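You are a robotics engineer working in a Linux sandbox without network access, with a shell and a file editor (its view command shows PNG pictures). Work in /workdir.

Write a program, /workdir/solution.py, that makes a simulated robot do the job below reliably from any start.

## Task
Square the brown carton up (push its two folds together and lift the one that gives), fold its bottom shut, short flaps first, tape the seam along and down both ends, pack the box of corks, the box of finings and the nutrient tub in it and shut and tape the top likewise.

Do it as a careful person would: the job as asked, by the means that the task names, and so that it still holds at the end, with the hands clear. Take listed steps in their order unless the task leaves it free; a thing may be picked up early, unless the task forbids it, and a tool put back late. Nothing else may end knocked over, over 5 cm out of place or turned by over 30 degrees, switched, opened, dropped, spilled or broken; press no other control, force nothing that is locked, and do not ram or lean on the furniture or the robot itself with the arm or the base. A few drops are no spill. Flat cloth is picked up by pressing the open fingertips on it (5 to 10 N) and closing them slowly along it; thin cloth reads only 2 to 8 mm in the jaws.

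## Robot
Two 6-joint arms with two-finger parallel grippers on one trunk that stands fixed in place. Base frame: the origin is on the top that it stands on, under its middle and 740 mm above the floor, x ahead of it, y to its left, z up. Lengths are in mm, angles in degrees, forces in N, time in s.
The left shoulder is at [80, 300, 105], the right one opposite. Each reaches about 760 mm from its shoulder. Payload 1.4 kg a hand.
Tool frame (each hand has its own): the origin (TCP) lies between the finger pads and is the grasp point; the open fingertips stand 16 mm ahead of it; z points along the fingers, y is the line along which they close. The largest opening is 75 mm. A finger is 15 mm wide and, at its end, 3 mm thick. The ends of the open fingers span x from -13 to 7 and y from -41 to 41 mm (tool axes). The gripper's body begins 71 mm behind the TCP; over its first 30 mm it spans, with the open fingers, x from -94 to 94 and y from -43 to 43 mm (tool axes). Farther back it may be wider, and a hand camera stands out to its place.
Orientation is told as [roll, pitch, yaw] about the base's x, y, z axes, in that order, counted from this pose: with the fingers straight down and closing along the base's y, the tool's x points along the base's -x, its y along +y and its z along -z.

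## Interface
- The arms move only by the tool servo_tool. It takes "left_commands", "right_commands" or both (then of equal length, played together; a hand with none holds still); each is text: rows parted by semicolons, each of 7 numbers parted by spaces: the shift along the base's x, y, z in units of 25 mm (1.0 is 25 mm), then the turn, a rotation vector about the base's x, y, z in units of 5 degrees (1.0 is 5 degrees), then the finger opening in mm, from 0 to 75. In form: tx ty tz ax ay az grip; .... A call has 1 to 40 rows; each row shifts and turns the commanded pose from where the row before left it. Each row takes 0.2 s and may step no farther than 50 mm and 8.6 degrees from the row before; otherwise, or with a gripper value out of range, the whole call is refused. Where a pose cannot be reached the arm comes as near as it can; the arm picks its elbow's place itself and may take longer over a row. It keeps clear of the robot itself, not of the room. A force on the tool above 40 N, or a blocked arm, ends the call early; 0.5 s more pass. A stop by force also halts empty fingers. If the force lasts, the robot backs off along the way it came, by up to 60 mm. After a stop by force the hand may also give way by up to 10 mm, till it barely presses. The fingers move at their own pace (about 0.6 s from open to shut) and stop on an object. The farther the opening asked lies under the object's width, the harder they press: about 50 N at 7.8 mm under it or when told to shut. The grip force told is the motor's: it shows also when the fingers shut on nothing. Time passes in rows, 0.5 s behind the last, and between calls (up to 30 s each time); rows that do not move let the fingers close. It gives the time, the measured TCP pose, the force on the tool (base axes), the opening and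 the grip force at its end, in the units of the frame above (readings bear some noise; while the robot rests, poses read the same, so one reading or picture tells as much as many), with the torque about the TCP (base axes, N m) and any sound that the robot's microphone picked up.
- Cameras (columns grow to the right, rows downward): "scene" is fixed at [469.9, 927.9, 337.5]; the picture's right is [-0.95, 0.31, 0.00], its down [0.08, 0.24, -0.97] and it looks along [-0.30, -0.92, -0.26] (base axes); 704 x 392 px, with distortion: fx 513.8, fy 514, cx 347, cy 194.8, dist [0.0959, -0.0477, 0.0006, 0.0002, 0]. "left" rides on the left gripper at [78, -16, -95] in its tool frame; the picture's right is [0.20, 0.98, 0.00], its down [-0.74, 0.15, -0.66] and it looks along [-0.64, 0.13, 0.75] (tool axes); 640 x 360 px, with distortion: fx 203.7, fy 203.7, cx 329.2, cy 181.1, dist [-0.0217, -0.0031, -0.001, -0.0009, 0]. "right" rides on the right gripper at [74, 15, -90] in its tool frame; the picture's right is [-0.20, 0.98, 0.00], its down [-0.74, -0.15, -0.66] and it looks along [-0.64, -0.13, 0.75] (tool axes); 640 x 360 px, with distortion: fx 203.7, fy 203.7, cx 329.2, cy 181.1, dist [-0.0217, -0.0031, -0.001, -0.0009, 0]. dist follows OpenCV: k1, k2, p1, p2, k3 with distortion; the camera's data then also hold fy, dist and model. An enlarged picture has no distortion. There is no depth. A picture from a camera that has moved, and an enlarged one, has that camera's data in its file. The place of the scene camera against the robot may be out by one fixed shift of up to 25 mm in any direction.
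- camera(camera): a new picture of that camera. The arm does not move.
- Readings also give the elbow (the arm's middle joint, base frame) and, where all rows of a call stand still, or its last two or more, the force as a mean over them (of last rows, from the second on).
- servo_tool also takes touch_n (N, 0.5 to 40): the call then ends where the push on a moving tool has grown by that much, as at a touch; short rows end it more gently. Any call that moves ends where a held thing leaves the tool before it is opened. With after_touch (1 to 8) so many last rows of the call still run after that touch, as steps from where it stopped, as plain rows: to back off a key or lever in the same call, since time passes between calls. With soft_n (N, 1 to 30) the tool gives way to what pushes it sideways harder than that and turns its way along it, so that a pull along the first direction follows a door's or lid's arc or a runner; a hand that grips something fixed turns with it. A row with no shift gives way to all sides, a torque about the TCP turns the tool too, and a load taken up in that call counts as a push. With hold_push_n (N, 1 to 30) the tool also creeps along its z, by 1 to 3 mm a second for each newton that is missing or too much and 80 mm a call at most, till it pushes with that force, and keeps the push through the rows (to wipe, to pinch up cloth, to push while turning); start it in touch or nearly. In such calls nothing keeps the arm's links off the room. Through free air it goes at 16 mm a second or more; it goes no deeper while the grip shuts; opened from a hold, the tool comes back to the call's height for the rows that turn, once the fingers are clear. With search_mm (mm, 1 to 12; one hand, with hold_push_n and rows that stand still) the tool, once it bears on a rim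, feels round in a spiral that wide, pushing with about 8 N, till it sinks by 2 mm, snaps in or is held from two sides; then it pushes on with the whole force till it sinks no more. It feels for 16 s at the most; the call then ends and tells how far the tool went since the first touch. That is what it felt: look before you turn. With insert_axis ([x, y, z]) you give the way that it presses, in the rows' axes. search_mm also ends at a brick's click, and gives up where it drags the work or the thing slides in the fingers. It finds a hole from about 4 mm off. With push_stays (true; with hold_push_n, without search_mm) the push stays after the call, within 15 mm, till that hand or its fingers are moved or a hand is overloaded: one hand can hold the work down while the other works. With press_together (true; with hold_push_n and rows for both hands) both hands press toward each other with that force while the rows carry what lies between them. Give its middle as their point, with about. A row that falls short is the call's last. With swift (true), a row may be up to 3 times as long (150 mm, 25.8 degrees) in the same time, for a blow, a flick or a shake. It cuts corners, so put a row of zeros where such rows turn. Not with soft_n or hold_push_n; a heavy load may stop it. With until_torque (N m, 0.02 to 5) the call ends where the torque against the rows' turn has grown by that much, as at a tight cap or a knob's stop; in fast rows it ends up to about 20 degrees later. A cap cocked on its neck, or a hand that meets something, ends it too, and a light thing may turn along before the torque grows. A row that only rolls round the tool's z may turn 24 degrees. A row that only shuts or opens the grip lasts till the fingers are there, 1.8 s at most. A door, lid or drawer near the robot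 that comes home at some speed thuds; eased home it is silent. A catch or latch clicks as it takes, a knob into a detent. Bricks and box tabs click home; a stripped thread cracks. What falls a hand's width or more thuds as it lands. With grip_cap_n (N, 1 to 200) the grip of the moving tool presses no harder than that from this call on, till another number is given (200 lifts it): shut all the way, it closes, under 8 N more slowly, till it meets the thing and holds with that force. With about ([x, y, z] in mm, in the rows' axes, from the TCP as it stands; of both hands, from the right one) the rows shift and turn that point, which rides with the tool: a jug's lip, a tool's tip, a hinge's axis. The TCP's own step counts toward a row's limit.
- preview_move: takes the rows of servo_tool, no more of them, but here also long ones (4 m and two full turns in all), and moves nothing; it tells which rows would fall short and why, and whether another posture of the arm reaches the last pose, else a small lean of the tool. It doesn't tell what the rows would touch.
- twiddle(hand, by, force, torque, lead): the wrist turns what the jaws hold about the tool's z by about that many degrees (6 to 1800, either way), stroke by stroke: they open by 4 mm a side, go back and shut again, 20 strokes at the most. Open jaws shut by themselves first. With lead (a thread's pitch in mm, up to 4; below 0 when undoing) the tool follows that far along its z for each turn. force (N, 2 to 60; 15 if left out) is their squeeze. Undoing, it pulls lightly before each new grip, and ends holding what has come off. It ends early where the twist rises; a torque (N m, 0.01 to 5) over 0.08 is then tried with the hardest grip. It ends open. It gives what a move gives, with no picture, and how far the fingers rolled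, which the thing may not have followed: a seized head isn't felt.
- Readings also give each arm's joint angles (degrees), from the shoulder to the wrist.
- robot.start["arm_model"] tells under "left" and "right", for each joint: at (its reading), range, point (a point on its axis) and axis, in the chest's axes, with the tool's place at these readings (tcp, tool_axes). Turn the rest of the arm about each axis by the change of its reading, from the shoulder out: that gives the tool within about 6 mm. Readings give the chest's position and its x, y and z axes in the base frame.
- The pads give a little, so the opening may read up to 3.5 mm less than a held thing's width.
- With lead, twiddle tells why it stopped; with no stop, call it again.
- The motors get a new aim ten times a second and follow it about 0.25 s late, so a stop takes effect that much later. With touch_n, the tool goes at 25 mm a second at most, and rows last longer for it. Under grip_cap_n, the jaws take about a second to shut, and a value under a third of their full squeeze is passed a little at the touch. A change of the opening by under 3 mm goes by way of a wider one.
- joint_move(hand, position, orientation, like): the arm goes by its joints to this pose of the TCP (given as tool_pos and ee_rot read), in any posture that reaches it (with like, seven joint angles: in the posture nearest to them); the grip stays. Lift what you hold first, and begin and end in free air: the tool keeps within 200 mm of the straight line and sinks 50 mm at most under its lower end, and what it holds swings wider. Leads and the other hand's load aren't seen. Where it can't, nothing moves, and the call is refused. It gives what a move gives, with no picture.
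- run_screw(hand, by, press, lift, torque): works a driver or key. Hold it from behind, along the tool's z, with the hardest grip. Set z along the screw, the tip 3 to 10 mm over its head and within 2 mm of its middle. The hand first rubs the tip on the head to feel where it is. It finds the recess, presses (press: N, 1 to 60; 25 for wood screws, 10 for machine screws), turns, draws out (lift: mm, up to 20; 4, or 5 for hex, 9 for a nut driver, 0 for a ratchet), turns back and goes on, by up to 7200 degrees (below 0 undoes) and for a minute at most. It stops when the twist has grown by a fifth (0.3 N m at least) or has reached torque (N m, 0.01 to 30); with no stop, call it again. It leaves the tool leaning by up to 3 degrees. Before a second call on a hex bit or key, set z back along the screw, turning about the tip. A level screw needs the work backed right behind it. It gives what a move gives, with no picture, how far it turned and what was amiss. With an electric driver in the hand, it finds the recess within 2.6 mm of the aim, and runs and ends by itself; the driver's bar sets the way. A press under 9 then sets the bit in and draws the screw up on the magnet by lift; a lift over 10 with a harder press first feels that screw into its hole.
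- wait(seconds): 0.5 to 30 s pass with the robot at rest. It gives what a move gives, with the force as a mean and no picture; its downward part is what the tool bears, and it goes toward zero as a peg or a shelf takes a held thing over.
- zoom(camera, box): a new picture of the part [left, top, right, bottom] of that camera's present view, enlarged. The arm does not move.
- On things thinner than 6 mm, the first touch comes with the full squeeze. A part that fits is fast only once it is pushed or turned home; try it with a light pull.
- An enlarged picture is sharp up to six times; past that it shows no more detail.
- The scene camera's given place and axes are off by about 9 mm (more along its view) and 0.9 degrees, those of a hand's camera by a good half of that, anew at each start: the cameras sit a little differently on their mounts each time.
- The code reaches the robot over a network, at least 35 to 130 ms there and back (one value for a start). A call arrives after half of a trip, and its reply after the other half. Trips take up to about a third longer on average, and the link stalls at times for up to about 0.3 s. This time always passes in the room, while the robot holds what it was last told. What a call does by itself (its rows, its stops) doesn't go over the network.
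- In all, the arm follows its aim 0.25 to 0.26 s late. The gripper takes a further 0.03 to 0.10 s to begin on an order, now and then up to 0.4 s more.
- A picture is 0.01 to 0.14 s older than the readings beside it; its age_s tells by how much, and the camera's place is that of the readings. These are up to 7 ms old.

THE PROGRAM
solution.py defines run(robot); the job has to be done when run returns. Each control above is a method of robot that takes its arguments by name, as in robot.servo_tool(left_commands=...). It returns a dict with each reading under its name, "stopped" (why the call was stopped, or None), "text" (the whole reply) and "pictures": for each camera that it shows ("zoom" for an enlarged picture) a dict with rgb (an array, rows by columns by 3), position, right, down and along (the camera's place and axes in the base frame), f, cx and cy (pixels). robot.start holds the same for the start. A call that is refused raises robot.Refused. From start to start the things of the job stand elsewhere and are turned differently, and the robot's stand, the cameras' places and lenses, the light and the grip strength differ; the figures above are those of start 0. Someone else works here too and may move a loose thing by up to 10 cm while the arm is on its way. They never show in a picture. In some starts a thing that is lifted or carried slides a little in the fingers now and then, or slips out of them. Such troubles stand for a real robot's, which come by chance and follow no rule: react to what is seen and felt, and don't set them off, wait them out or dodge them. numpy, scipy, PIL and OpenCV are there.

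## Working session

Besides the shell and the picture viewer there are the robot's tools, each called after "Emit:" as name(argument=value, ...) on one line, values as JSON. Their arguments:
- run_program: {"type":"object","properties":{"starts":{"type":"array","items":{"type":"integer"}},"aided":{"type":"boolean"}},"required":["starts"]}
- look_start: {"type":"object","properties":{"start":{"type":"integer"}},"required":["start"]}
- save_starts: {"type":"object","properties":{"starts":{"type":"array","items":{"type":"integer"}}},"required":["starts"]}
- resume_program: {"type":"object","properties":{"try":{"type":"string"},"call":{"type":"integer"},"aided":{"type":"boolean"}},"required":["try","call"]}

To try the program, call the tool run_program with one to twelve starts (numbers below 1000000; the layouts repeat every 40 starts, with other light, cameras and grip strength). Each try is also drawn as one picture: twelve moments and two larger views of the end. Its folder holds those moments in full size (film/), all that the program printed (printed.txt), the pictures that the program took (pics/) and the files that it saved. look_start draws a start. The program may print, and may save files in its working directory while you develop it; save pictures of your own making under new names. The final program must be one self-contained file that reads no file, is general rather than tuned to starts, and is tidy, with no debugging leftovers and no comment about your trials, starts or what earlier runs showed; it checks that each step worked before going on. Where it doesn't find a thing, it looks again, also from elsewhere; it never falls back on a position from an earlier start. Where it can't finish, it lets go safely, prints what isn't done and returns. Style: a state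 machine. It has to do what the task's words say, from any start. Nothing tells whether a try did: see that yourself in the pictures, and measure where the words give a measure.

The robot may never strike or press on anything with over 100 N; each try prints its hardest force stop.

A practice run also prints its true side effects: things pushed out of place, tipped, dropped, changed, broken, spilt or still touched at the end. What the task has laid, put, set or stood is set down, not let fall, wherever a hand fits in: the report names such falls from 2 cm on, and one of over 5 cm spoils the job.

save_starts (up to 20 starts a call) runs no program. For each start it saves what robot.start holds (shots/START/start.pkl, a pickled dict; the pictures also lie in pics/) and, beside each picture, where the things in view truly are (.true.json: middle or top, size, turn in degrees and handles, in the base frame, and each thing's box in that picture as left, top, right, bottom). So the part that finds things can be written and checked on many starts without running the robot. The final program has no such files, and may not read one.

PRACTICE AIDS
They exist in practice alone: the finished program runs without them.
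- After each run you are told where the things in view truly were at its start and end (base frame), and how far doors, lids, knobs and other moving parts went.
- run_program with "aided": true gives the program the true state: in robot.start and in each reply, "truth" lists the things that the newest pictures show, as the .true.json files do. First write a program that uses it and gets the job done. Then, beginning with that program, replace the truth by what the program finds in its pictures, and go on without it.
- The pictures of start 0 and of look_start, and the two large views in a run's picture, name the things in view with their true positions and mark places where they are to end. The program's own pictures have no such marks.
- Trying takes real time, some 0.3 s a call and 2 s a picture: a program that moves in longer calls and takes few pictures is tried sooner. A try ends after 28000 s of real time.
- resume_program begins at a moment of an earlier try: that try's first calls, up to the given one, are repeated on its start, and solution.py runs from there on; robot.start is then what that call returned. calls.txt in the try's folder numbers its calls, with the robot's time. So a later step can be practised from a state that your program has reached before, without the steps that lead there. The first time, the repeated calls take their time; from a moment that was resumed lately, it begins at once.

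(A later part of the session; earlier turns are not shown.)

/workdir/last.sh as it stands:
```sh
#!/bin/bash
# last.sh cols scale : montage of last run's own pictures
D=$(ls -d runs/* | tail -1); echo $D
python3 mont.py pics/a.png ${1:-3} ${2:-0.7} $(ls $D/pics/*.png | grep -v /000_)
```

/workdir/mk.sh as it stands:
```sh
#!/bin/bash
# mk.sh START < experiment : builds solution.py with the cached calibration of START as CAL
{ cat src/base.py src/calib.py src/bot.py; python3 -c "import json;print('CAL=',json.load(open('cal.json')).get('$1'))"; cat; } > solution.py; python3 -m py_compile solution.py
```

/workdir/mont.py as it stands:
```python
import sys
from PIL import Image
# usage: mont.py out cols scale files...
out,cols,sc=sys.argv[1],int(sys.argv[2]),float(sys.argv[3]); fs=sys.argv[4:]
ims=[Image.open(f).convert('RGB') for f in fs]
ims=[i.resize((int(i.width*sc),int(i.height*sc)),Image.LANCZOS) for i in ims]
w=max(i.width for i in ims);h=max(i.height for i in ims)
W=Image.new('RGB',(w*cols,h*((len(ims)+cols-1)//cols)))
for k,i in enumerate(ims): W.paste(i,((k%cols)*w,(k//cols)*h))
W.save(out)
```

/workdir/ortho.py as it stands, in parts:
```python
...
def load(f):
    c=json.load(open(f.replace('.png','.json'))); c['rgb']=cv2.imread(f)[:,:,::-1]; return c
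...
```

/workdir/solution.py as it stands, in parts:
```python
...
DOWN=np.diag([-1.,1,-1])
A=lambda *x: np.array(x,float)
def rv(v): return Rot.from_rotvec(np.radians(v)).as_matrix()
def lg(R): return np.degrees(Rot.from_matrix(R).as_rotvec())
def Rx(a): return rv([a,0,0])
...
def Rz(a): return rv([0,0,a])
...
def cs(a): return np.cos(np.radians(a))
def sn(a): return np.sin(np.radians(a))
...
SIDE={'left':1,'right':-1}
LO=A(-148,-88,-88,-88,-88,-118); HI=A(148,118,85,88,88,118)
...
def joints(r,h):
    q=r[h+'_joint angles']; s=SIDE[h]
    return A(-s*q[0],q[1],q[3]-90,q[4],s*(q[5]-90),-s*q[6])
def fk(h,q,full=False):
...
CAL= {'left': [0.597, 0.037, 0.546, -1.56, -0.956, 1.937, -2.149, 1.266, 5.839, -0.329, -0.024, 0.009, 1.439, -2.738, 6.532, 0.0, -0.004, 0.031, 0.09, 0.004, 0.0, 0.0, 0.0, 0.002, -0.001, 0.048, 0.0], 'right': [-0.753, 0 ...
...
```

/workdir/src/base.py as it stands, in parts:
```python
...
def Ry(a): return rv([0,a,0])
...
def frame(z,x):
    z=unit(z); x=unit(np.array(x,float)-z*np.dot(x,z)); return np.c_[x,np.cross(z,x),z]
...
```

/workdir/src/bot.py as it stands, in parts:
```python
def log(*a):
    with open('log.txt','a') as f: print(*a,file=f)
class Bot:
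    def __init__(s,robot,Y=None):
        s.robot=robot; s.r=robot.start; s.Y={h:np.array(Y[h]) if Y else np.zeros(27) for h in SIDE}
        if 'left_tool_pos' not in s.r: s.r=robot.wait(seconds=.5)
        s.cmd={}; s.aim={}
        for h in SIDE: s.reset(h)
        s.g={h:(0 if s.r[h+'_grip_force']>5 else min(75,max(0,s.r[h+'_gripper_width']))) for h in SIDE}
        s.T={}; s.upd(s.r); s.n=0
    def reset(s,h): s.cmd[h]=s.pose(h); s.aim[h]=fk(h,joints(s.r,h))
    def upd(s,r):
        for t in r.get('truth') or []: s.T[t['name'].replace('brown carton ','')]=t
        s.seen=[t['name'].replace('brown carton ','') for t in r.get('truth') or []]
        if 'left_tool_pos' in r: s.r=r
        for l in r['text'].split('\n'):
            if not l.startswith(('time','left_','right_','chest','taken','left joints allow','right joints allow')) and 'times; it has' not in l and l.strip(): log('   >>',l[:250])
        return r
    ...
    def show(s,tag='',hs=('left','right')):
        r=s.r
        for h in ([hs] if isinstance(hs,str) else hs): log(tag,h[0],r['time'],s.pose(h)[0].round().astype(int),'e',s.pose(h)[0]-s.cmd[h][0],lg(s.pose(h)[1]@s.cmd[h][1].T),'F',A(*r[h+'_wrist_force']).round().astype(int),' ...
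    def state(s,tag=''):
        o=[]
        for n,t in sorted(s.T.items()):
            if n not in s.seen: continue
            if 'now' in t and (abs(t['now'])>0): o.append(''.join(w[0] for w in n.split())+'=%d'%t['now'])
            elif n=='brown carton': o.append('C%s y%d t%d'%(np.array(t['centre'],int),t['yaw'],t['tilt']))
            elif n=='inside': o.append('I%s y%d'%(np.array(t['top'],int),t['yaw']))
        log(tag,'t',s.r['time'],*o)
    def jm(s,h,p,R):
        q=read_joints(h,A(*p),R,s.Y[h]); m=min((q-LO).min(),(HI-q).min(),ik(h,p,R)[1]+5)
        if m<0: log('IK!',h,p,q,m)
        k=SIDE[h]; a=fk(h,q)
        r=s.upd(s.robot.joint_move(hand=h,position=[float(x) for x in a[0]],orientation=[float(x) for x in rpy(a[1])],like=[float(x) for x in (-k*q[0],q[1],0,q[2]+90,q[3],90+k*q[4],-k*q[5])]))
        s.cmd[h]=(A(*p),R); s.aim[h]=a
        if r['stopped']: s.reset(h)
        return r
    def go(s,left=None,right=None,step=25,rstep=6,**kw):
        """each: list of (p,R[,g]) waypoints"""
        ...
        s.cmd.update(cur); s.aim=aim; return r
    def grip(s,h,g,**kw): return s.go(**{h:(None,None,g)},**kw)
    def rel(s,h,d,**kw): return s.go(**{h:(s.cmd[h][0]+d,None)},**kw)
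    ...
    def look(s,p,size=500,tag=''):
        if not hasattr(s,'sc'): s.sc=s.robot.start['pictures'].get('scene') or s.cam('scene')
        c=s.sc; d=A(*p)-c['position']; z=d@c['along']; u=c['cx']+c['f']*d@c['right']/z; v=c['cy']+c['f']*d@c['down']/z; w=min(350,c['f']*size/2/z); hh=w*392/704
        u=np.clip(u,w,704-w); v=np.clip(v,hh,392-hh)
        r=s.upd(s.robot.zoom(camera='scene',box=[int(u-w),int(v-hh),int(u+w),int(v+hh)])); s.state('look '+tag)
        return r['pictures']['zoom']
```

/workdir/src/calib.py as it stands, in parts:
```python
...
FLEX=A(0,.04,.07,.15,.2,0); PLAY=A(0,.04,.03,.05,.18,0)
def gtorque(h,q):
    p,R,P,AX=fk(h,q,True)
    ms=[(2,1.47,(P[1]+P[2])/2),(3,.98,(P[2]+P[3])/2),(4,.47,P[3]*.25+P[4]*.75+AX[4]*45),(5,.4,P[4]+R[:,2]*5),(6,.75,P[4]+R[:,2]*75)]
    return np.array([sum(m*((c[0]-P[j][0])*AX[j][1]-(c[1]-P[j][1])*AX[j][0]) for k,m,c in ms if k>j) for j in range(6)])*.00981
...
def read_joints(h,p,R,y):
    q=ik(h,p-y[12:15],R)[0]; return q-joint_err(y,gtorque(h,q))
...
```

View /workdir/pics/a.png

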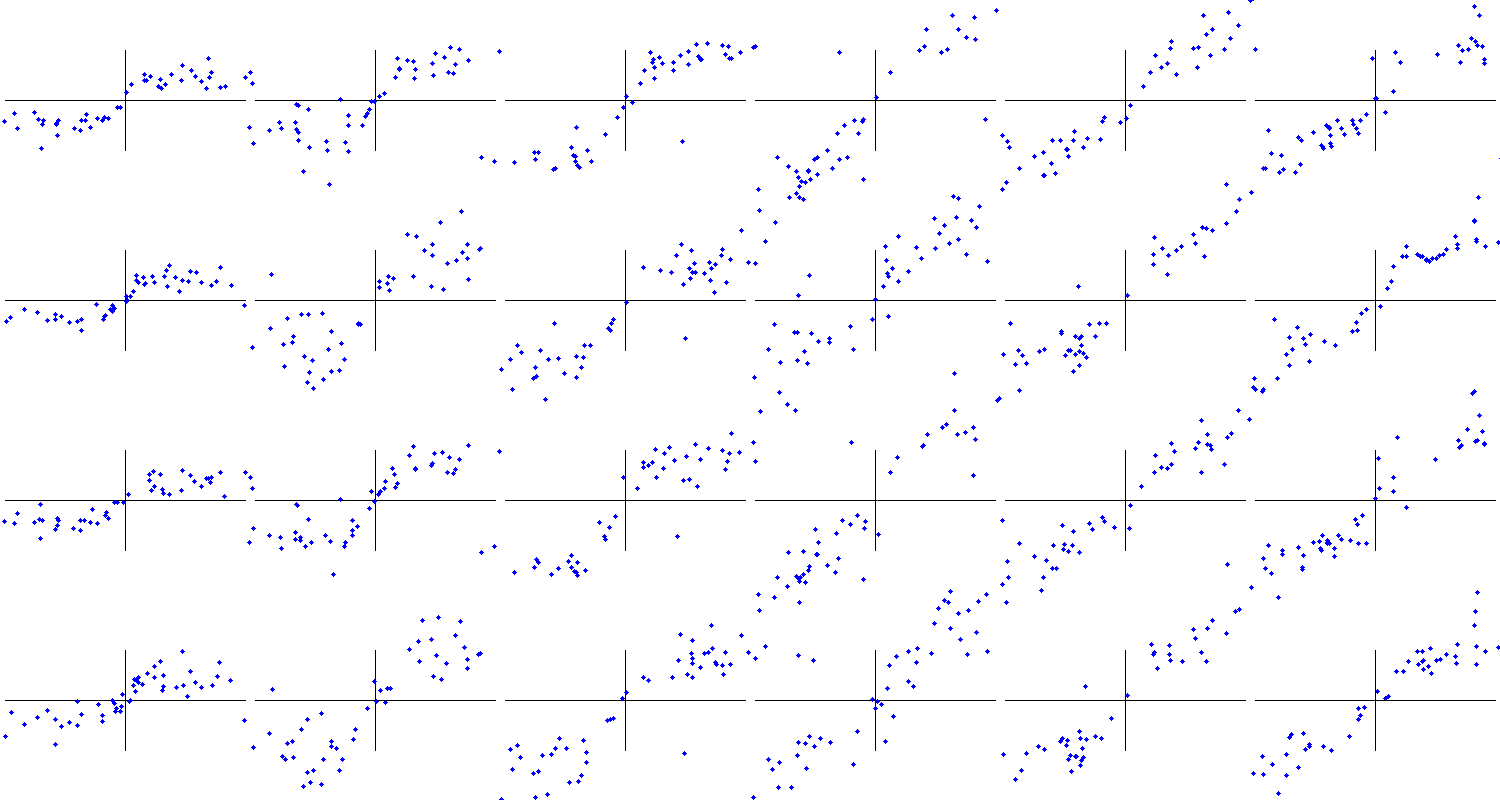

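```bash
cd /workdir
python3 - <<'E'
s=open('src/bot.py').read()
i=s.index('    def go('); j=s.index('    def grip(')
s=s[:i]+'''    def go(s,left=None,right=None,step=25,rstep=6,hold=0,**kw):
        """each: list of (p,R[,g[,F]]) waypoints"""
        W={h:(w if isinstance(w,list) else [w]) for h,w in (('left',left),('right',right)) if w is not None}
        K=max(len(w) for w in W.values()); path={h:[] for h in W}
        for k in range(K):
            seg={}; n=1
            for h,w in W.items():
                x=tuple(w[min(k,len(w)-1)])+(None,None); p0,R0=s.cmd[h]; p=p0 if x[0] is None else A(*x[0]); R=R0 if x[1] is None else x[1]
                if x[2] is not None: s.g[h]=x[2]
                F=np.zeros(3) if x[3] is None else A(*x[3])
                d=p-p0; a=lg(R@R0.T); seg[h]=(p0,R0,d,a,s.F[h],F); s.cmd[h]=(p,R)
                n=int(max(n,np.ceil(np.linalg.norm(d)/step-1e-6),np.ceil(np.linalg.norm(a)/rstep-1e-6),np.ceil(np.linalg.norm(F-s.F[h])/3))); s.F[h]=F
            for h,(p,R,d,a,F0,F1) in seg.items():
                path[h]+=[(p+d*t,rv(a*t)@R,s.g[h],F0+(F1-F0)*t) for t in np.arange(1,n+1)/n]
        aims={}
        for h in W:
            aims[h]=[]; worst=(0,)
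            for p,R,g,F in path[h]+path[h][-1:]*hold:
                q=read_joints(h,p,R,s.Y[h]); m=min((q-LO).min(),(HI-q).min(),q[2]+75)
                if m<worst[0]: worst=(m,p,q)
                s.dir[h]=np.clip(s.dir[h]+(q-s.q[h])/.25,-1,1); s.q[h]=q
                _,_,P,AX=fk(h,q,True); pt=p+R@s.point[h]; mass,com=s.load[h]
                tq=np.array([(np.cross(pt-P[j],F)+np.cross(p+R@com-P[j],A(0,0,9.81*mass)))@AX[j] for j in range(6)])/1000
                tg=np.abs(gtorque(h,q)-tq)
                q=q+np.degrees(tq/KP)+FLEX*tq+s.dir[h]*(A(.38,.28,.28,.6,.7,.8)+A(.11,.11,.11,.3,.3,.3)*tg)-A(0,0,.22,0,0,0)
                aims[h].append((*fk(h,np.clip(q,LO+.5,HI-.5)),g))
            if worst[0]<0: log('IK!',h,*worst)
        rows={h:[] for h in W}
        for i in range(len(aims[h])):
            d={h:np.r_[(aims[h][i][0]-s.aim[h][0])/25,lg(aims[h][i][1]@s.aim[h][1].T)/5] for h in W}
            n=int(max(max(np.linalg.norm(v[:3])/1.95,np.linalg.norm(v[3:])/1.7) for v in d.values()))+1
            for h in W: rows[h]+=[' '.join('%.5f'%v for v in [*(d[h]/n),aims[h][i][2]])]*n; s.aim[h]=aims[h][i][:2]
        for i in range(0,len(rows[h]),40):
            r=s.upd(s.robot.servo_tool(**{h+'_commands':';'.join(rows[h][i:i+40]) for h in W},**kw))
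            if r['stopped']:
                for h in W: s.reset(h)
                return r
        return r
'''+s[j:]
s=s.replace("s.cmd={}; s.aim={}","s.cmd={}; s.aim={}; s.F={}; s.q={}; s.dir={}; s.point={h:A(0,0,12) for h in SIDE}; s.load={h:(0,A(0,0,0)) for h in SIDE}")
s=s.replace("s.aim[h]=fk(h,joints(s.r,h))","s.q[h]=joints(s.r,h); s.aim[h]=fk(h,s.q[h]); s.F[h]=np.zeros(3); s.dir[h]=np.zeros(6)")
s=s.replace("        s.cmd[h]=(A(*p),R); s.aim[h]=a\n","        s.reset(h); s.cmd[h]=(A(*p),R); s.aim[h]=a\n")
s="KP=A(80,80,80,10,10,10)\n"+s
open('src/bot.py','w').write(s)
E
./mk.sh 2 <<'E'
def run(robot):
    b=Bot(robot,CAL); C=A(355.5,173,12); Q=Rz(-.5)
    W=lambda x,y,z: C+Q@A(x,y,z)
    tip=lambda p,R,F=None: (p-15*R[:,2],R,None,F)
    b.go(left=(None,None,0),right=(None,None,0))
    RR=Q@Rx(25)@DOWN; RL=Q@Rz(90)@DOWN
    b.jm('right',W(0,-126,100),RR); b.jm('left',W(0,272,100),RL)
    b.go(right=tip(W(0,-118,1),RR),left=tip(W(0,274,3),RL),step=15,hold=1); b.show('down')
    b.go(right=tip(W(0,-112,1),RR,A(0,8,-2)),left=tip(W(0,267,3),RL,A(0,-8,0))); b.show('push'); b.state()
    for f,z in ((8,20),(12,25),(15,30),(18,35),(21,40)):
        b.go(right=tip(W(0,-112,1),RR,A(0,f,-3)),left=tip(W(0,267,z),RL,A(0,-f,-f*z/370+.5)),step=5); b.show('lift'); b.state()
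        if b.T['left wall']['now']>15: break
    b.look(W(0,60,60),700)
    for a in (50,70,90,110,125,140,150):
        RR=Q@Rx(np.clip(a-48,25,45))@DOWN
        b.go(left=tip(W(0,117+150*cs(a),150*sn(a)-15),RL),right=tip(W(0,-113,1),RR,A(0,1,-2)),step=10); b.show('arc%d'%a,'left'); b.state()
        if a in (110,150): b.look(W(0,0,60),700)
    b.go(left=[tip(W(0,130+150*cs(a),170*sn(a)),RL) for a in (120,90,60)],step=15); b.look(W(0,60,60),700)
E
```

```text
(no output)
```

Emit:
run_program(starts=[2], aided=true)

```text
start 2: the program ran to its end; ended at 29 s after 22 calls; force stops 0; side effects: none; picture: runs/012_start2/film.png
truly, at the start (base frame, mm): box of corks middle [189.0, -103.0, 37.0], turned -40.0 degrees; brown carton inside top [400.0, 173.0, 91.0], turned 89.0 degrees; box of finings middle [342.0, -148.0, 40.0], turned -92.0 degrees; nutrient tub middle [310.0, -45.0, 44.0], turned 88.0 degrees; brown carton back wall middle [356.0, 323.0, 23.0], turned to 178.0 degrees (shut 90.0, open 0.0); brown carton back bottom flap middle [445.0, 322.0, 23.0], turned to 0.0 degrees (shut 90.0, open 0.0); brown carton right bottom flap middle [442.0, 357.0, 16.0], turned to -0.0 degrees (shut 90.0, open 0.0); brown carton right wall middle [357.0, 358.0, 16.0], turned to 2.0 degrees (shut 90.0, open 0.0); packing board middle [336.0, 248.0, 6.0], turned 89.0 degrees; brown carton back top flap middle [267.0, 324.0, 23.0], turned to 0.0 degrees (shut 90.0, open 0.0); brown carton front bottom flap middle [444.0, 172.0, 14.0], turned to 0.0 degrees (shut 90.0, open 0.0); brown carton right top flap middle [272.0, 359.0, 16.0], turned to -0.0 degrees (shut 90.0, open 0.0); brown carton left bottom flap middle [440.0, 137.0,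 20.0], turned to 0.0 degrees (shut 90.0, open 0.0); brown carton left wall middle [355.0, 138.0, 20.0], turned to 2.0 degrees (shut 90.0, open 0.0); brown carton left top flap middle [270.0, 139.0, 20.0], turned to 0.0 degrees (shut 90.0, open 0.0); red tape gun middle [335.0, 561.0, 41.0], turned -176.0 degrees
truly, at the end (base frame, mm): brown carton middle [347.0, 172.0, 14.0], turned 91.0 degrees; brown carton inside top [391.0, 172.0, 91.0], turned 91.0 degrees; nutrient tub middle [310.0, -45.0, 44.0], turned 88.0 degrees; brown carton left wall middle [348.0, 65.0, 91.0], turned to 86.0 degrees (shut 90.0, open 0.0); brown carton left bottom flap middle [433.0, 67.0, 91.0], turned to 1.3 degrees (shut 90.0, open 0.0); brown carton left top flap middle [263.0, 64.0, 91.0], turned to -0.0 degrees (shut 90.0, open 0.0); brown carton right wall middle [345.0, 289.0, 90.0], turned to 86.0 degrees (shut 90.0, open 0.0); brown carton right bottom flap middle [430.0, 290.0, 90.0], turned to -0.0 degrees (shut 90.0, open 0.0); brown carton right top flap middle [260.0, 287.0, 90.0], turned to -0.0 degrees (shut 90.0, open 0.0); brown carton front bottom flap middle [436.0, 173.0, 14.0], turned to 0.1 degrees (shut 90.0, open 0.0); brown carton front top flap middle [258.0, 170.0, 15.0], turned to 1.2 degrees (shut 90.0, open 0.0); brown carton back wall middle [347.0, 182.0, 167.0], turned to 94.0 degrees (shut 90.0, open 0.0); packing board middle [336.0, 248.0, 6.0], turned 89.0 degrees; brown carton back bottom flap middle [436.0, 183.0, 167.0], turned to -0.6 degrees (shut 90.0, open 0.0); brown carton back top flap middle [258.0, 181.0, 167.0], turned to -0.0 degrees (shut 90.0, open 0.0); red tape gun middle [335.0, 561.0, 41.0], turned -176.0 degrees
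truly, parts that move: brown carton back wall turns from 90 (shut) to 0 (open) degrees: 178 at the start, 45 to 178 on the way, 94 at the end; brown carton back bottom flap turns from 90 (shut) to 0 (open) degrees: 0 at the start, -0.6 to 0 on the way, -0.6 at the end; brown carton right bottom flap turns from 90 (shut) to 0 (open) degrees: -0 at the start, -0 to -0 on the way, -0 at the end; brown carton right wall turns from 90 (shut) to 0 (open) degrees: 2 at the start, 2 to 135 on the way, 86 at the end; brown carton back top flap turns from 90 (shut) to 0 (open) degrees: 0 at the start, 0 to 0 on the way, -0 at the end; brown carton front bottom flap turns from 90 (shut) to 0 (open) degrees: 0 at the start, 0 to 0.1 on the way, 0.1 at the end; brown carton right top flap turns from 90 (shut) to 0 (open) degrees: -0 at the start, -0 to -0 on the way, -0 at the end; brown carton left bottom flap turns from 90 (shut) to 0 (open) degrees: 0 at the start, 0 to 2.9 on the way, 1.3 at the end
```

```bash
cd /workdir; D=$(./last.sh 2); cat $D/log.txt
```

```text
down l 5.8 [357 447  29] e [-0.6  0.4 -1.5] [-0.1  0.3  0.3] F [0 0 1] w 0.0
down r 5.8 [353  48  26] e [-1.1 -0.8 -0.7] [-0.2  0.7 -0.3] F [0 0 2] w 0.0
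push l 7.0 [359 435  29] e [ 1.  -4.9 -0.5] [-1.5 -0.3  0.2] F [ 2  9 -1] w 0.0
push r 7.0 [355  58  27] e [0.4 3.7 0.4] [ 0.9  0.3 -0.1] F [ -3 -11   2] w 0.0
 t 7.0 bw=178 I[400 173  91] y89 lw=2 rw=2
lift l 8.4 [360 434  47] e [ 2.  -5.7  0.4] [-1.4 -0.5 -0. ] F [ 0  8 -1] w 0.0
lift r 8.4 [355  58  27] e [ 0.5  3.6 -0. ] [ 0.8  0.3 -0.1] F [ -2 -12   3] w 0.0
 t 8.4 bw=178 I[400 169  96] y89 lw=2 rw=2
lift l 9.4 [360 433  52] e [ 2.1 -7.  -0. ] [-1.6 -0.6 -0. ] F [ 0 12 -2] w 0.0
lift r 9.4 [355  60  27] e [0.7 5.2 0.5] [ 0.9  0.4 -0.1] F [ -3 -17   2] w 0.0
 t 9.4 bw=178 I[400 168  97] y89 lw=2 rw=2
lift l 10.3 [361 432  58] e [ 3.2 -8.3  1.2] [-1.9 -0.4 -0.1] F [ 0 15 -1] w 0.0
lift r 10.3 [355  60  27] e [0.8 5.7 0.7] [ 1.   0.4 -0.2] F [ -2 -18   1] w 0.0
 t 10.3 bw=178 I[400 167  99] y89 lw=2 rw=2
lift l 11.3 [361 431  62] e [ 2.9 -8.9 -0.2] [-1.9 -0.6 -0.1] F [ 0 18 -1] w 0.0
lift r 11.3 [355  61  27] e [0.5 6.4 0.8] [ 1.1  0.3 -0.1] F [ -3 -22   2] w 0.0
 t 11.3 bw=178 I[400 166 100] y89 lw=2 rw=2
lift l 12.3 [360 430  67] e [  2.5 -10.4   0.2] [-2.2 -0.5 -0.2] F [ 1 21  0] w 0.0
lift r 12.3 [355  62  28] e [0.3 7.8 1.5] [ 1.3  0.3 -0. ] F [  0 -24   2] w 0.0
 t 12.3 bw=178 I[400 165 101] y89 lw=2 rw=2
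look  t 12.3 bw=178 I[400 165 101] y89 lw=2 rw=2
arc50 l 14.8 [373 418 130] e [15.8 31.1  3.5] [ 6.8 -4.4  1.9] F [0 7 0] w 0.0
 t 14.8 bw=178 I[403 146 118] y87 lw=2 rw=2
arc70 l 16.5 [383 393 162] e [26.3 51.6  8.8] [11.3 -7.1  4. ] F [ 0 13  2] w 0.0
 t 16.5 bw=178 I[404 123 125] y85 lw=2 rw=2
arc90 l 18.4 [389 364 174] e [32.7 74.1 12.2] [16.5 -9.3  7.2] F [ 3 18  8] w 0.0
 t 18.4 bw=178 I[405  98 128] y84 lw=2 rw=2
arc110 l 20.4 [361 245 160] e [4.5 6.4 7.4] [ 1.7 -3.1  0.6] F [0 2 2] w 0.0
 t 20.4 bw=79 fbf=0 I[401 149 108] y88 lw=100 rw=100
look  t 20.4 bw=79 C[360 159  30] y88 t7 fbf=0 ftf=1 I[401 149 108] y88 lw=100 rw=100
arc125 l 21.8 [355 216 135] e [-1.  12.1 -0.2] [3.  0.1 0.4] F [0 4 3] w 0.0
 t 21.8 bw=45 C[350 185  25] y91 t5 fbf=0 ftf=1 I[393 193 102] y91 lbf=2 lw=135 rw=135
arc140 l 23.2 [356 221 118] e [ 0.4 46.   9.7] [ 9.9 -1.2  3. ] F [ 0 13 12] w 0.0
 t 23.2 bbf=0 bw=45 C[350 181  24] y91 t5 fbf=0 ftf=1 I[394 189 101] y91 lbf=2 lw=135 rw=135
arc150 l 24.4 [356 230 101] e [ 1.  69.5 14. ] [15.3 -1.7  4.1] F [ 0 18 16] w 0.0
 t 24.4 bbf=0 bw=45 C[350 178  24] y92 t5 fbf=0 ftf=1 I[395 187 100] y92 lbf=2 lw=135 rw=135
look  t 24.4 bbf=0 bw=45 C[350 178  24] y92 t5 fbf=0 ftf=1 I[395 187 100] y92 lbf=2 lw=135 rw=135
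IK! left -4.448691994995102 [356.6 303.  197. ] [  9.    7.5  -9.9  92.4   1.  -81.9]
look  t 29.1 bbf=0 bw=94 C[347 172  14] y91 t0 fbf=0 ftf=1 I[391 172  91] y91 lbf=1 lw=86 rw=86
```

View /workdir/pics/a.png

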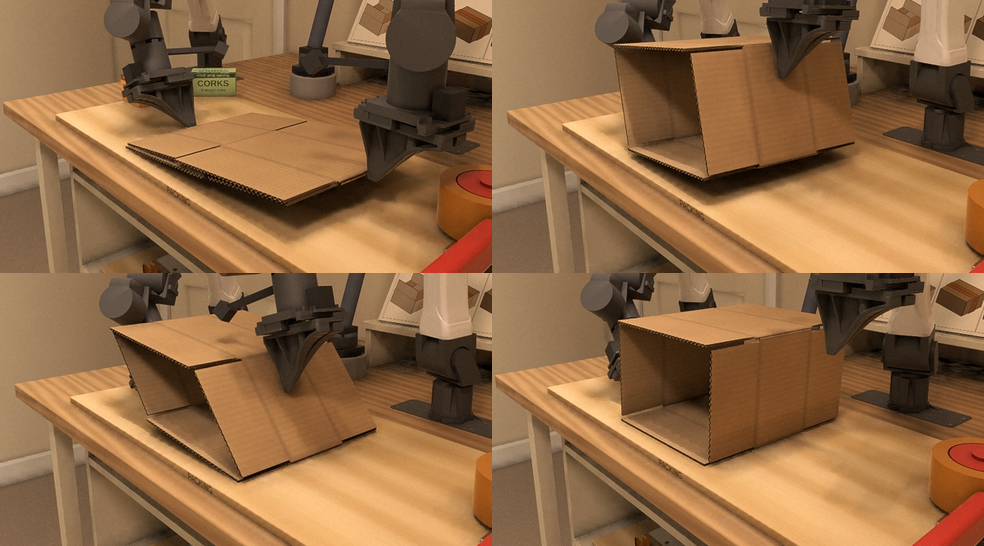

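```bash
cd /workdir
./mk.sh 2 <<'E'
def run(robot):
    b=Bot(robot,CAL); C=A(346,177,91)
    tip=lambda p,R,F=None,g=None: (p-15*R[:,2],R,g,F)
    R0={h:frame([0,-k,-1],[0,-k,1]) for h,k in SIDE.items()}
    def sq(c,a,gap,f=0): return {h:tip(c+A(0,k*(119+gap),0),Ry(a)@R0[h],A(0,-k*f,0),50) for h,k in SIDE.items()}
    b.rel('right',A(0,-20,70)); b.rel('left',A(0,30,0))
    b.go(**sq(C,0,25)); b.show()
    b.go(**sq(C,0,0,6),step=8); b.show(); b.look(C,600)
    C1=A(346,177,175); P=[sq(A(346,177,130),-10,0,6),sq(C1,-45,0,6),sq(C1,-70,0,6),sq(A(346,177,150),-90,0,6)]
    b.go(**{h:[p[h] for p in P] for h in SIDE},step=15,rstep=5); b.show(); b.look(C1,600)
    C=A(346,177,137); b.go(**sq(C,-90,0,6),step=5); b.show(); b.state()
    b.go(**sq(C,-90,40),step=10); b.look(C1,600)
E
```

```text
(no output)
```

Emit:
resume_program(try="012_start2", call=22, aided=true)

```text
start 2: the program ran to its end; ended at 44 s after 11 calls; force stops 0; side effects: none; picture: runs/013_start2/film.png
truly, at the start (base frame, mm): box of corks middle [189.0, -103.0, 37.0], turned -40.0 degrees; brown carton inside top [400.0, 173.0, 91.0], turned 89.0 degrees; box of finings middle [342.0, -148.0, 40.0], turned -92.0 degrees; nutrient tub middle [310.0, -45.0, 44.0], turned 88.0 degrees; brown carton back wall middle [356.0, 323.0, 23.0], turned to 178.0 degrees (shut 90.0, open 0.0); brown carton back bottom flap middle [445.0, 322.0, 23.0], turned to 0.0 degrees (shut 90.0, open 0.0); brown carton right bottom flap middle [442.0, 357.0, 16.0], turned to -0.0 degrees (shut 90.0, open 0.0); brown carton right wall middle [357.0, 358.0, 16.0], turned to 2.0 degrees (shut 90.0, open 0.0); packing board middle [336.0, 248.0, 6.0], turned 89.0 degrees; brown carton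 back top flap middle [267.0, 324.0, 23.0], turned to 0.0 degrees (shut 90.0, open 0.0); brown carton front bottom flap middle [444.0, 172.0, 14.0], turned to 0.0 degrees (shut 90.0, open 0.0); brown carton right top flap middle [272.0, 359.0, 16.0], turned to -0.0 degrees (shut 90.0, open 0.0); brown carton left bottom flap middle [440.0, 137.0, 20.0], turned to 0.0 degrees (shut 90.0, open 0.0); brown carton left wall middle [355.0, 138.0, 20.0], turned to 2.0 degrees (shut 90.0, open 0.0); brown carton left top flap middle [270.0, 139.0, 20.0], turned to 0.0 degrees (shut 90.0, open 0.0); red tape gun middle [335.0, 561.0, 41.0], turned -176.0 degrees
truly, at the end (base frame, mm): brown carton middle [349.0, 165.0, 14.0], turned 83.0 degrees; brown carton inside top [393.0, 159.0, 91.0], turned 83.0 degrees; box of finings middle [342.0, -148.0, 40.0], turned -92.0 degrees; nutrient tub middle [288.0, -22.0, 44.0], turned 93.0 degrees; brown carton right wall middle [365.0, 293.0, 88.0], turned to 76.4 degrees (shut 90.0, open 0.0); brown carton left wall middle [337.0, 71.0, 89.0], turned to 76.4 degrees (shut 90.0, open 0.0); brown carton right top flap middle [281.0, 304.0, 88.0], turned to -0.0 degrees (shut 90.0, open 0.0); brown carton left top flap middle [253.0, 82.0, 89.0], turned to -0.0 degrees (shut 90.0, open 0.0); brown carton left bottom flap middle [422.0, 62.0, 89.0], turned to 1.3 degrees (shut 90.0, open 0.0); brown carton right bottom flap middle [449.0, 283.0, 88.0], turned to -0.0 degrees (shut 90.0, open 0.0); brown carton back wall middle [353.0, 200.0, 163.0], turned to 103.6 degrees (shut 90.0, open 0.0); packing board middle [336.0, 248.0, 6.0], turned 89.0 degrees; brown carton back top flap middle [265.0, 211.0, 163.0], turned to -0.0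 degrees (shut 90.0, open 0.0); brown carton back bottom flap middle [441.0, 189.0, 164.0], turned to -0.5 degrees (shut 90.0, open 0.0); brown carton front top flap middle [261.0, 176.0, 14.0], turned to 1.0 degrees (shut 90.0, open 0.0); brown carton front bottom flap middle [437.0, 154.0, 14.0], turned to 0.1 degrees (shut 90.0, open 0.0)
truly, parts that move: brown carton back wall turns from 90 (shut) to 0 (open) degrees: 178 at the start, 45 to 178 on the way, 103.6 at the end; brown carton back bottom flap turns from 90 (shut) to 0 (open) degrees: 0 at the start, -0.6 to 0 on the way, -0.5 at the end; brown carton right bottom flap turns from 90 (shut) to 0 (open) degrees: -0 at the start, -0 to -0 on the way, -0 at the end; brown carton right wall turns from 90 (shut) to 0 (open) degrees: 2 at the start, 2 to 135 on the way, 76.4 at the end; brown carton back top flap turns from 90 (shut) to 0 (open) degrees: 0 at the start, 0 to 0 on the way, -0 at the end; brown carton front bottom flap turns from 90 (shut) to 0 (open) degrees: 0 at the start, 0 to 0.1 on the way, 0.1 at the end; brown carton right top flap turns from 90 (shut) to 0 (open) degrees: -0 at the start, -0 to -0 on the way, -0 at the end; brown carton left bottom flap turns from 90 (shut) to 0 (open) degrees: 0 at the start, 0 to 2.9 on the way, 1.3 at the end
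```

```bash
cd /workdir; D=$(./last.sh 3); cat $D/log.txt; ls $D/pics; tail -3 $D/calls.txt
```

```text
IK! right -9.692694077560716 [346.   22.4 101.6] [ 33.5  11.3  28.3  21.4  33.4 127.7]
 l 34.9 [347 334 100] e [ 1.   2.3 -1.4] [-0.1 -0.3 -0.1] F [ 0 -1  0] w 49.7
 r 34.9 [339  25 102] e [-6.9  2.5  0.2] [ 1.1 -9.   8. ] F [3 0 0] w 50.3
IK! right -13.389679185117245 [346.   47.4 101.6] [ 36.9  13.7  25.5  19.5  31.7 131.4]
 l 36.4 [347 300 104] e [ 1.3 -6.4  2.7] [-1.8  0.3 -0.2] F [ 3  4 -1] w 49.7
 r 36.4 [334  61 110] e [-12.4  13.1   8.6] [  3.  -13.1  12. ] F [-3 -4  0] w 50.3
look  t 36.4 bbf=0 bw=122 C[351 155  35] y91 t9 fbf=0 I[391 144 113] y91 lbf=1 lw=57 rw=57
IK! right -12.703938945798228 [345.4  47.4 114.6] [ 37.5  11.3  25.8  19.4  29.8 130.7]
   >> left hand out of reach, approached as far as the arm can: row 19 (row 19: joint 5 at its end (1 is at the shoulder); short by 9.0 mm and 4.0 degrees)
 l 41.0 [330 299 153] e [-5.2 -7.4  3. ] [-2.1  5.  -2.9] F [0 1 1] w 49.7
 r 41.0 [318  64 151] e [-17.4  17.1   0.6] [ 0.9 -0.2  5.2] F [ 0 -2  2] w 50.3
look  t 41.0 bbf=0 bw=126 C[347 159  57] y83 t23 fbf=0 ftf=1 I[389 125 127] y83 lbf=1 lw=54 rw=54
 l 42.3 [331 300 144] e [-4.1 -6.5  6.6] [-2.5  4.5 -2.8] F [1 2 2] w 49.7
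 r 42.3 [318  64 147] e [-17.4  17.    9.7] [ 2.  -1.9  5. ] F [ 0 -2  3] w 50.3
 t 42.3 bbf=0 bw=125 C[348 160  54] y83 t22 fbf=0 ftf=1 I[389 127 126] y83 lbf=1 lw=54 rw=54
IK! left -32.36755561933465 [335.4 346.6 137. ] [ 46.   36.2  24.2 120.4 -87.5  88.1]
   >> left hand out of reach, approached as far as the arm can: row 4 (row 4: joint 5 at its end (1 is at the shoulder); short by 17.0 mm and 8.0 degrees)
look  t 43.8 bbf=0 bw=103 C[349 165  14] y83 t0 fbf=0 ftf=1 I[393 159  91] y83 lbf=1 lw=76 rw=76
028_zoom.json
028_zoom.png
034_scene.json
034_scene.png
035_zoom.json
035_zoom.png
037_zoom.json
037_zoom.png
041_zoom.json
041_zoom.png
31 42.3 s servo_tool
32 43.8 s servo_tool
33 43.8 s zoom
```

View /workdir/pics/a.png

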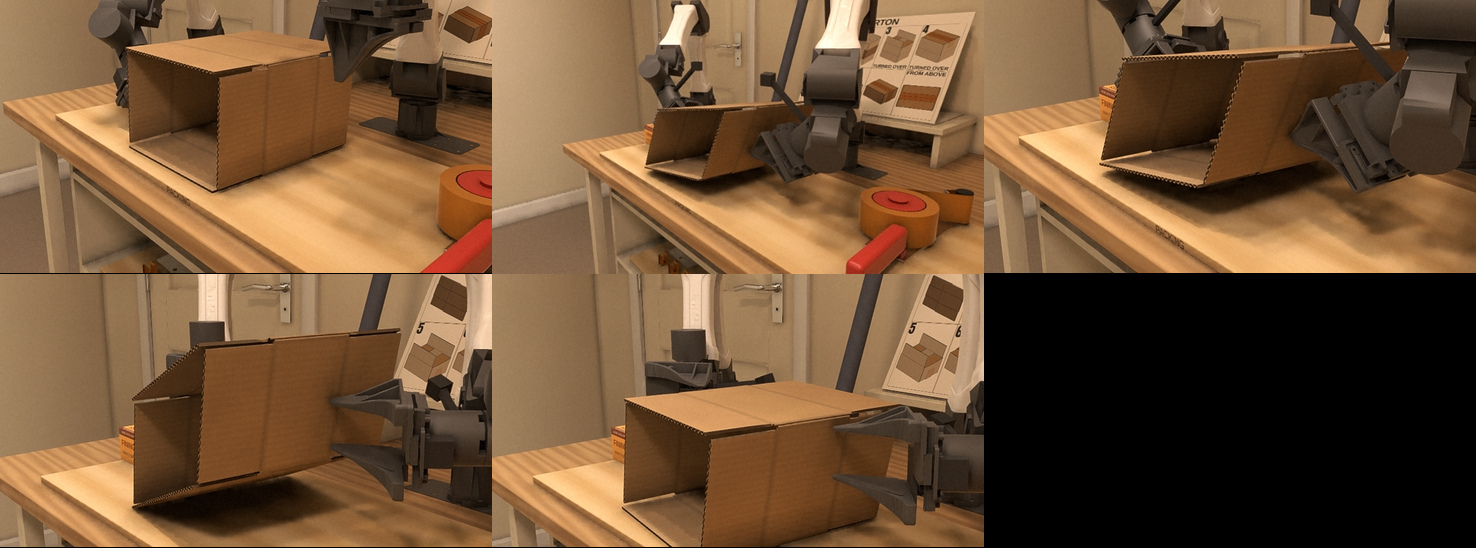

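```bash
cd /workdir
./mk.sh 11 <<'E'
def run(robot):
    b=Bot(robot,CAL); C=A(348,-25,12); Q=Rz(-.8)
    W=lambda x,y,z: C+Q@A(x,y,z)
    tip=lambda p,R,F=None: (p-15*R[:,2],R,None,F)
    for n,dst in (('nutrient tub',(400,-480)),('box of finings',(320,-480)),('box of corks',(230,-480))):
        t=b.T[n]; p=A(*t['centre']); R=Rz(-90 if 'tub' in n else t['yaw']%180-180)@DOWN; p[2]+=8
        b.go(right=(p+A(0,0,90),R,75),step=40,rstep=8); b.go(right=(p,R),step=15); b.grip('right',0,grip_cap_n=20); b.show(n,'right')
        d=A(*dst,p[2]-12); b.go(right=[(p+A(0,0,90),R),(d+A(0,0,100),R),(d,R)]); b.grip('right',75,grip_cap_n=200); b.rel('right',A(0,0,100))
    b.go(left=(None,None,0),right=(None,None,0))
    RR=Q@Rx(45)@DOWN; RL=Q@Rx(15)@Rz(90)@DOWN
    b.jm('right',W(0,-136,100),RR); b.jm('left',W(0,272,100),RL)
    b.go(right=tip(W(0,-118,2),RR),left=tip(W(0,276,4),RL),step=15,hold=1); b.show('down')
    for f,z in ((4,4),(8,4),(12,4),(16,4),(20,8),(25,12),(30,15)):
        b.go(right=tip(W(0,-112,2),RR,A(0,f,-2)),left=tip(W(0,269,z),RL,A(0,-f,0)),step=5); b.show('lift'); log(b.T['left wall']['now'])
        if b.T['left wall']['now']>15: break
    b.look(W(0,60,60),600)
    for a in (50,70,90,110,125,135):
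        RR=Q@Rx(50)@DOWN
        b.go(left=tip(W(0,122+150*cs(a),150*sn(a)-15),RL),right=tip(W(0,-113,2),RR,A(0,1,-2)),step=10); b.show('arc%d'%a,'left'); b.state()
    b.look(W(0,0,60),600)
    b.go(left=[tip(W(0,130+150*cs(a),150*sn(a)),Q@Rz(90)@DOWN) for a in (120,90,60)],right=(b.cmd['right'][0]+A(0,-50,0),None),step=15); b.look(W(0,60,60),600)
E
```

```text
(no output)
```

Emit:
run_program(starts=[11], aided=true)

```text
start 11: the program ran to its end; ended at 71 s after 39 calls; force stops 0; side effects: none; picture: runs/014_start11/film.png
truly, at the start (base frame, mm): brown carton middle [348.0, -25.0, 14.0], turned 89.0 degrees; box of corks middle [232.0, -215.0, 37.0], turned -86.0 degrees; brown carton inside top [392.0, -26.0, 91.0], turned 89.0 degrees; box of finings middle [322.0, -229.0, 40.0], turned 103.0 degrees; nutrient tub middle [421.0, -181.0, 44.0], turned -148.0 degrees; red tape gun middle [329.0, 363.0, 41.0], turned -176.0 degrees; brown carton right bottom flap middle [435.0, 159.0, 16.0], turned to -0.0 degrees (shut 90.0, open 0.0); brown carton right wall middle [350.0, 160.0, 16.0], turned to 2.0 degrees (shut 90.0, open 0.0); brown carton back wall middle [350.0, 125.0, 23.0], turned to 178.0 degrees (shut 90.0, open 0.0); brown carton back bottom flap middle [438.0, 124.0, 23.0], turned to 0.0 degrees (shut 90.0, open 0.0); brown carton back top flap middle [261.0, 126.0, 23.0], turned to 0.0 degrees (shut 90.0, open 0.0); brown carton left bottom flap middle [432.0, -61.0, 20.0], turned to 0.0 degrees (shut 90.0, open 0.0); brown carton left wall middle [347.0, -60.0, 20.0], turned to 2.0 degrees (shut 90.0, open 0.0); packing board middle [329.0, 50.0, 6.0], turned 89.0 degrees; brown carton left top flap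 middle [262.0, -59.0, 20.0], turned to 0.0 degrees (shut 90.0, open 0.0); brown carton front bottom flap middle [436.0, -26.0, 14.0], turned to 0.0 degrees (shut 90.0, open 0.0)
truly, at the end (base frame, mm): brown carton middle [315.0, -24.0, 14.0], turned 97.0 degrees; box of corks middle [220.0, -474.0, 25.0], turned -86.0 degrees; brown carton inside top [359.0, -19.0, 91.0], turned 97.0 degrees; box of finings middle [310.0, -480.0, 28.0], turned 103.0 degrees; nutrient tub middle [396.0, -481.0, 32.0], turned -148.0 degrees; brown carton right bottom flap middle [383.0, 129.0, 82.0], turned to -0.0 degrees (shut 90.0, open 0.0); brown carton right wall middle [298.0, 119.0, 82.0], turned to 63.9 degrees (shut 90.0, open 0.0); brown carton left wall middle [324.0, -102.0, 84.0], turned to 63.9 degrees (shut 90.0, open 0.0); brown carton back bottom flap middle [396.0, 52.0, 153.0], turned to -1.1 degrees (shut 90.0, open 0.0); brown carton left bottom flap middle [409.0, -92.0, 84.0], turned to 1.1 degrees (shut 90.0, open 0.0); brown carton back wall middle [307.0, 41.0, 152.0], turned to 116.1 degrees (shut 90.0, open 0.0); brown carton left top flap middle [240.0, -112.0, 84.0], turned to 0.0 degrees (shut 90.0, open 0.0); brown carton right top flap middle [214.0, 109.0, 82.0], turned to -0.0 degrees (shut 90.0, open 0.0); brown carton back top flap middle [219.0, 31.0, 152.0], turned to 0.0 degrees (shut 90.0, open 0.0); brown carton front bottom flap middle [403.0, -14.0, 14.0], turned to 0.8 degrees (shut 90.0, open 0.0); packing board middle [329.0, 50.0, 6.0], turned 89.0 degrees
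truly, parts that move: brown carton right bottom flap turns from 90 (shut) to 0 (open) degrees: -0 at the start, -0 to -0 on the way, -0 at the end; brown carton right wall turns from 90 (shut) to 0 (open) degrees: 2 at the start, 2 to 135 on the way, 63.9 at the end; brown carton back wall turns from 90 (shut) to 0 (open) degrees: 178 at the start, 45 to 178 on the way, 116.1 at the end; brown carton back bottom flap turns from 90 (shut) to 0 (open) degrees: 0 at the start, -2.9 to 0 on the way, -1.1 at the end; brown carton back top flap turns from 90 (shut) to 0 (open) degrees: 0 at the start, 0 to 0 on the way, 0 at the end; brown carton left bottom flap turns from 90 (shut) to 0 (open) degrees: 0 at the start, 0 to 6.2 on the way, 1.1 at the end; brown carton left wall turns from 90 (shut) to 0 (open) degrees: 2 at the start, 2 to 135 on the way, 63.9 at the end; brown carton left top flap turns from 90 (shut) to 0 (open) degrees: 0 at the start, 0 to 0 on the way, 0 at the end
```

```bash
cd /workdir; D=$(./last.sh 3); cat $D/log.txt; tail -1 $D/calls.txt
```

```text
nutrient tub r 7.3 [ 420 -180   48] e [-1.1  0.8 -4.1] [-0.1  0.3 -0.3] F [-1  0  2] w 47.9
box of finings r 22.0 [ 322 -229   46] e [ 0.   0.4 -2.3] [-0.1  0.1 -0.5] F [0 0 3] w 35.7
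box of corks r 35.7 [ 232 -214   43] e [-0.   0.9 -2. ] [-0.1 -0.1 -0.3] F [1 1 3] w 46.7
down l 48.9 [348 248  30] e [-4.   0.4 -0.8] [0.2 0.8 0.3] F [0 0 5] w 0.0
down r 48.9 [ 343 -153   23] e [-3.   0.2 -2.1] [0.  0.7 0.1] F [ 1 -2  2] w 0.0
lift l 49.9 [349 240  30] e [-3.1 -0.3 -0.2] [ 0.   0.6 -0.2] F [-4  5  0] w 0.0
lift r 49.9 [ 344 -144   24] e [-2.2  3.7 -0.8] [0.4 0.4 0.4] F [ 0 -4  2] w 0.0
2.0
lift l 51.0 [349 238  30] e [-2.6 -1.9 -0.1] [-0.2  0.8 -0.1] F [-3  9  0] w 0.0
lift r 51.0 [ 343 -143   24] e [-2.8  4.6 -0.6] [0.6 0.6 0.4] F [ 1 -7  2] w 0.0
2.0
lift l 52.0 [349 238  30] e [-2.8 -2.1 -0.6] [-0.3  0.9 -0.1] F [-4 15  0] w 0.0
lift r 52.0 [ 343 -142   24] e [-2.8  5.4 -0.4] [0.7 0.6 0.5] F [  1 -12   3] w 0.0
2.0
lift l 53.0 [348 237  30] e [-3.5 -3.1 -0.6] [-0.5  1.1 -0.2] F [-4 18  0] w 0.0
lift r 53.0 [ 343 -141   25] e [-2.8  6.3  0. ] [0.9 0.6 0.5] F [  1 -16   4] w 0.0
2.0
lift l 54.1 [350 236  34] e [-1.6 -4.2  0. ] [-0.7  0.9 -0.2] F [ 0 22 -2] w 0.0
lift r 54.1 [ 343 -141   25] e [-2.8  7.1  0.3] [1.  0.6 0.5] F [  0 -19   4] w 0.0
3.6
lift l 55.1 [350 234  43] e [-2.2 -6.1  5. ] [-1.1  0.5 -0.4] F [ 0 26  0] w 0.0
lift r 55.1 [ 343 -140   25] e [-3.1  8.1  0.4] [1.2 0.6 0.5] F [  2 -24   2] w 0.0
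7.2
lift l 56.1 [349 232  50] e [-2.4 -8.3  8.6] [-1.4  0.1 -0.8] F [-1 32  2] w 0.0
lift r 56.1 [ 343 -139   25] e [-3.2  9.   0.9] [1.4 0.6 0.6] F [ -2 -27   1] w 0.0
9.7
look  t 56.1 bw=170 C[348 -24  14] y89 t0 I[393 -25  91] y89 lw=9 rw=9
arc50 l 58.9 [350 198 125] e [-0.7  8.8 -1.6] [1.4 0.3 0.5] F [-2  4 -1] w 0.0
 t 58.9 bw=141 C[349 -31  16] y89 t1 fbf=0 I[394 -33  93] y89 lw=38 rw=38
IK! left -7.988462197160317 [350.4 144.4 152.4] [ -27.8   17.9  -12.8   96.    15.  -116.9]
arc70 l 60.8 [378 148 159] e [27.4  3.2  6.6] [ 0.2 -6.9  0.6] F [-2  6  2] w 0.0
 t 60.8 bw=116 C[361 -33  14] y83 t0 fbf=0 I[405 -38  91] y83 lw=63 rw=63
IK! left -14.640447641002666 [349.6  93.1 161.5] [ -35.    25.3  -25.3  102.6   14.  -124.2]
arc90 l 62.7 [396  66 165] e [ 46.  -27.4   3.3] [ -6.1 -10.4  -6.6] F [-2  4 -1] w 0.0
 t 62.7 bw=83 C[372 -33  16] y78 t1 fbf=0 I[416 -43  92] y78 lw=96 rw=96
IK! left -18.546398505110062 [348.9  41.8 152.4] [ -41.1   34.1  -36.8  106.5   13.  -130.4]
arc110 l 64.5 [398   6 158] e [ 49.5 -35.4   5.6] [ -7.5 -11.2 -12.5] F [-3  6 -1] w 0.0
 t 64.5 bbf=-1 bw=55 C[352 -24  19] y88 t3 fbf=0 I[395 -23  97] y88 lbf=5 lw=125 rw=125
IK! left -19.36668382993429 [348.4   7.1 134.4] [ -44.7   40.7  -43.6  107.4   12.4 -134. ]
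arc125 l 66.0 [397  -9 145] e [ 49.  -15.7  10.2] [ -5.1 -10.3 -14.6] F [-2 13  3] w 0.0
 t 66.0 bbf=-2 bw=45 C[350 -19  22] y88 t5 fbf=0 I[395 -15  99] y88 lbf=6 lw=135 rw=135
IK! left -19.056129886506426 [348.4   0.4 128.8] [ -45.3   42.   -44.4  107.1   12.3 -134.6]
arc135 l 67.2 [398 -12 144] e [49.6  1.4 26.5] [ -2.8 -10.9 -15.7] F [-1 15  9] w 0.0
 t 67.2 bbf=-2 bw=45 C[350 -21  23] y88 t5 fbf=0 I[395 -16  99] y88 lbf=6 lw=135 rw=135
look  t 67.2 bbf=-2 bw=45 C[350 -21  23] y88 t5 fbf=0 ftf=1 I[395 -16  99] y88 lbf=6 lw=135 rw=135
IK! left -15.354071108559339 [348.3  -2.2 127.4] [ -44.5   38.4  -38.   101.4    9.7 -133.4]
look  t 71.2 bbf=-1 bw=116 C[315 -24  14] y97 t0 fbf=0 I[359 -19  91] y97 lbf=1 lw=63 rw=63
39 71.3 s zoom
```

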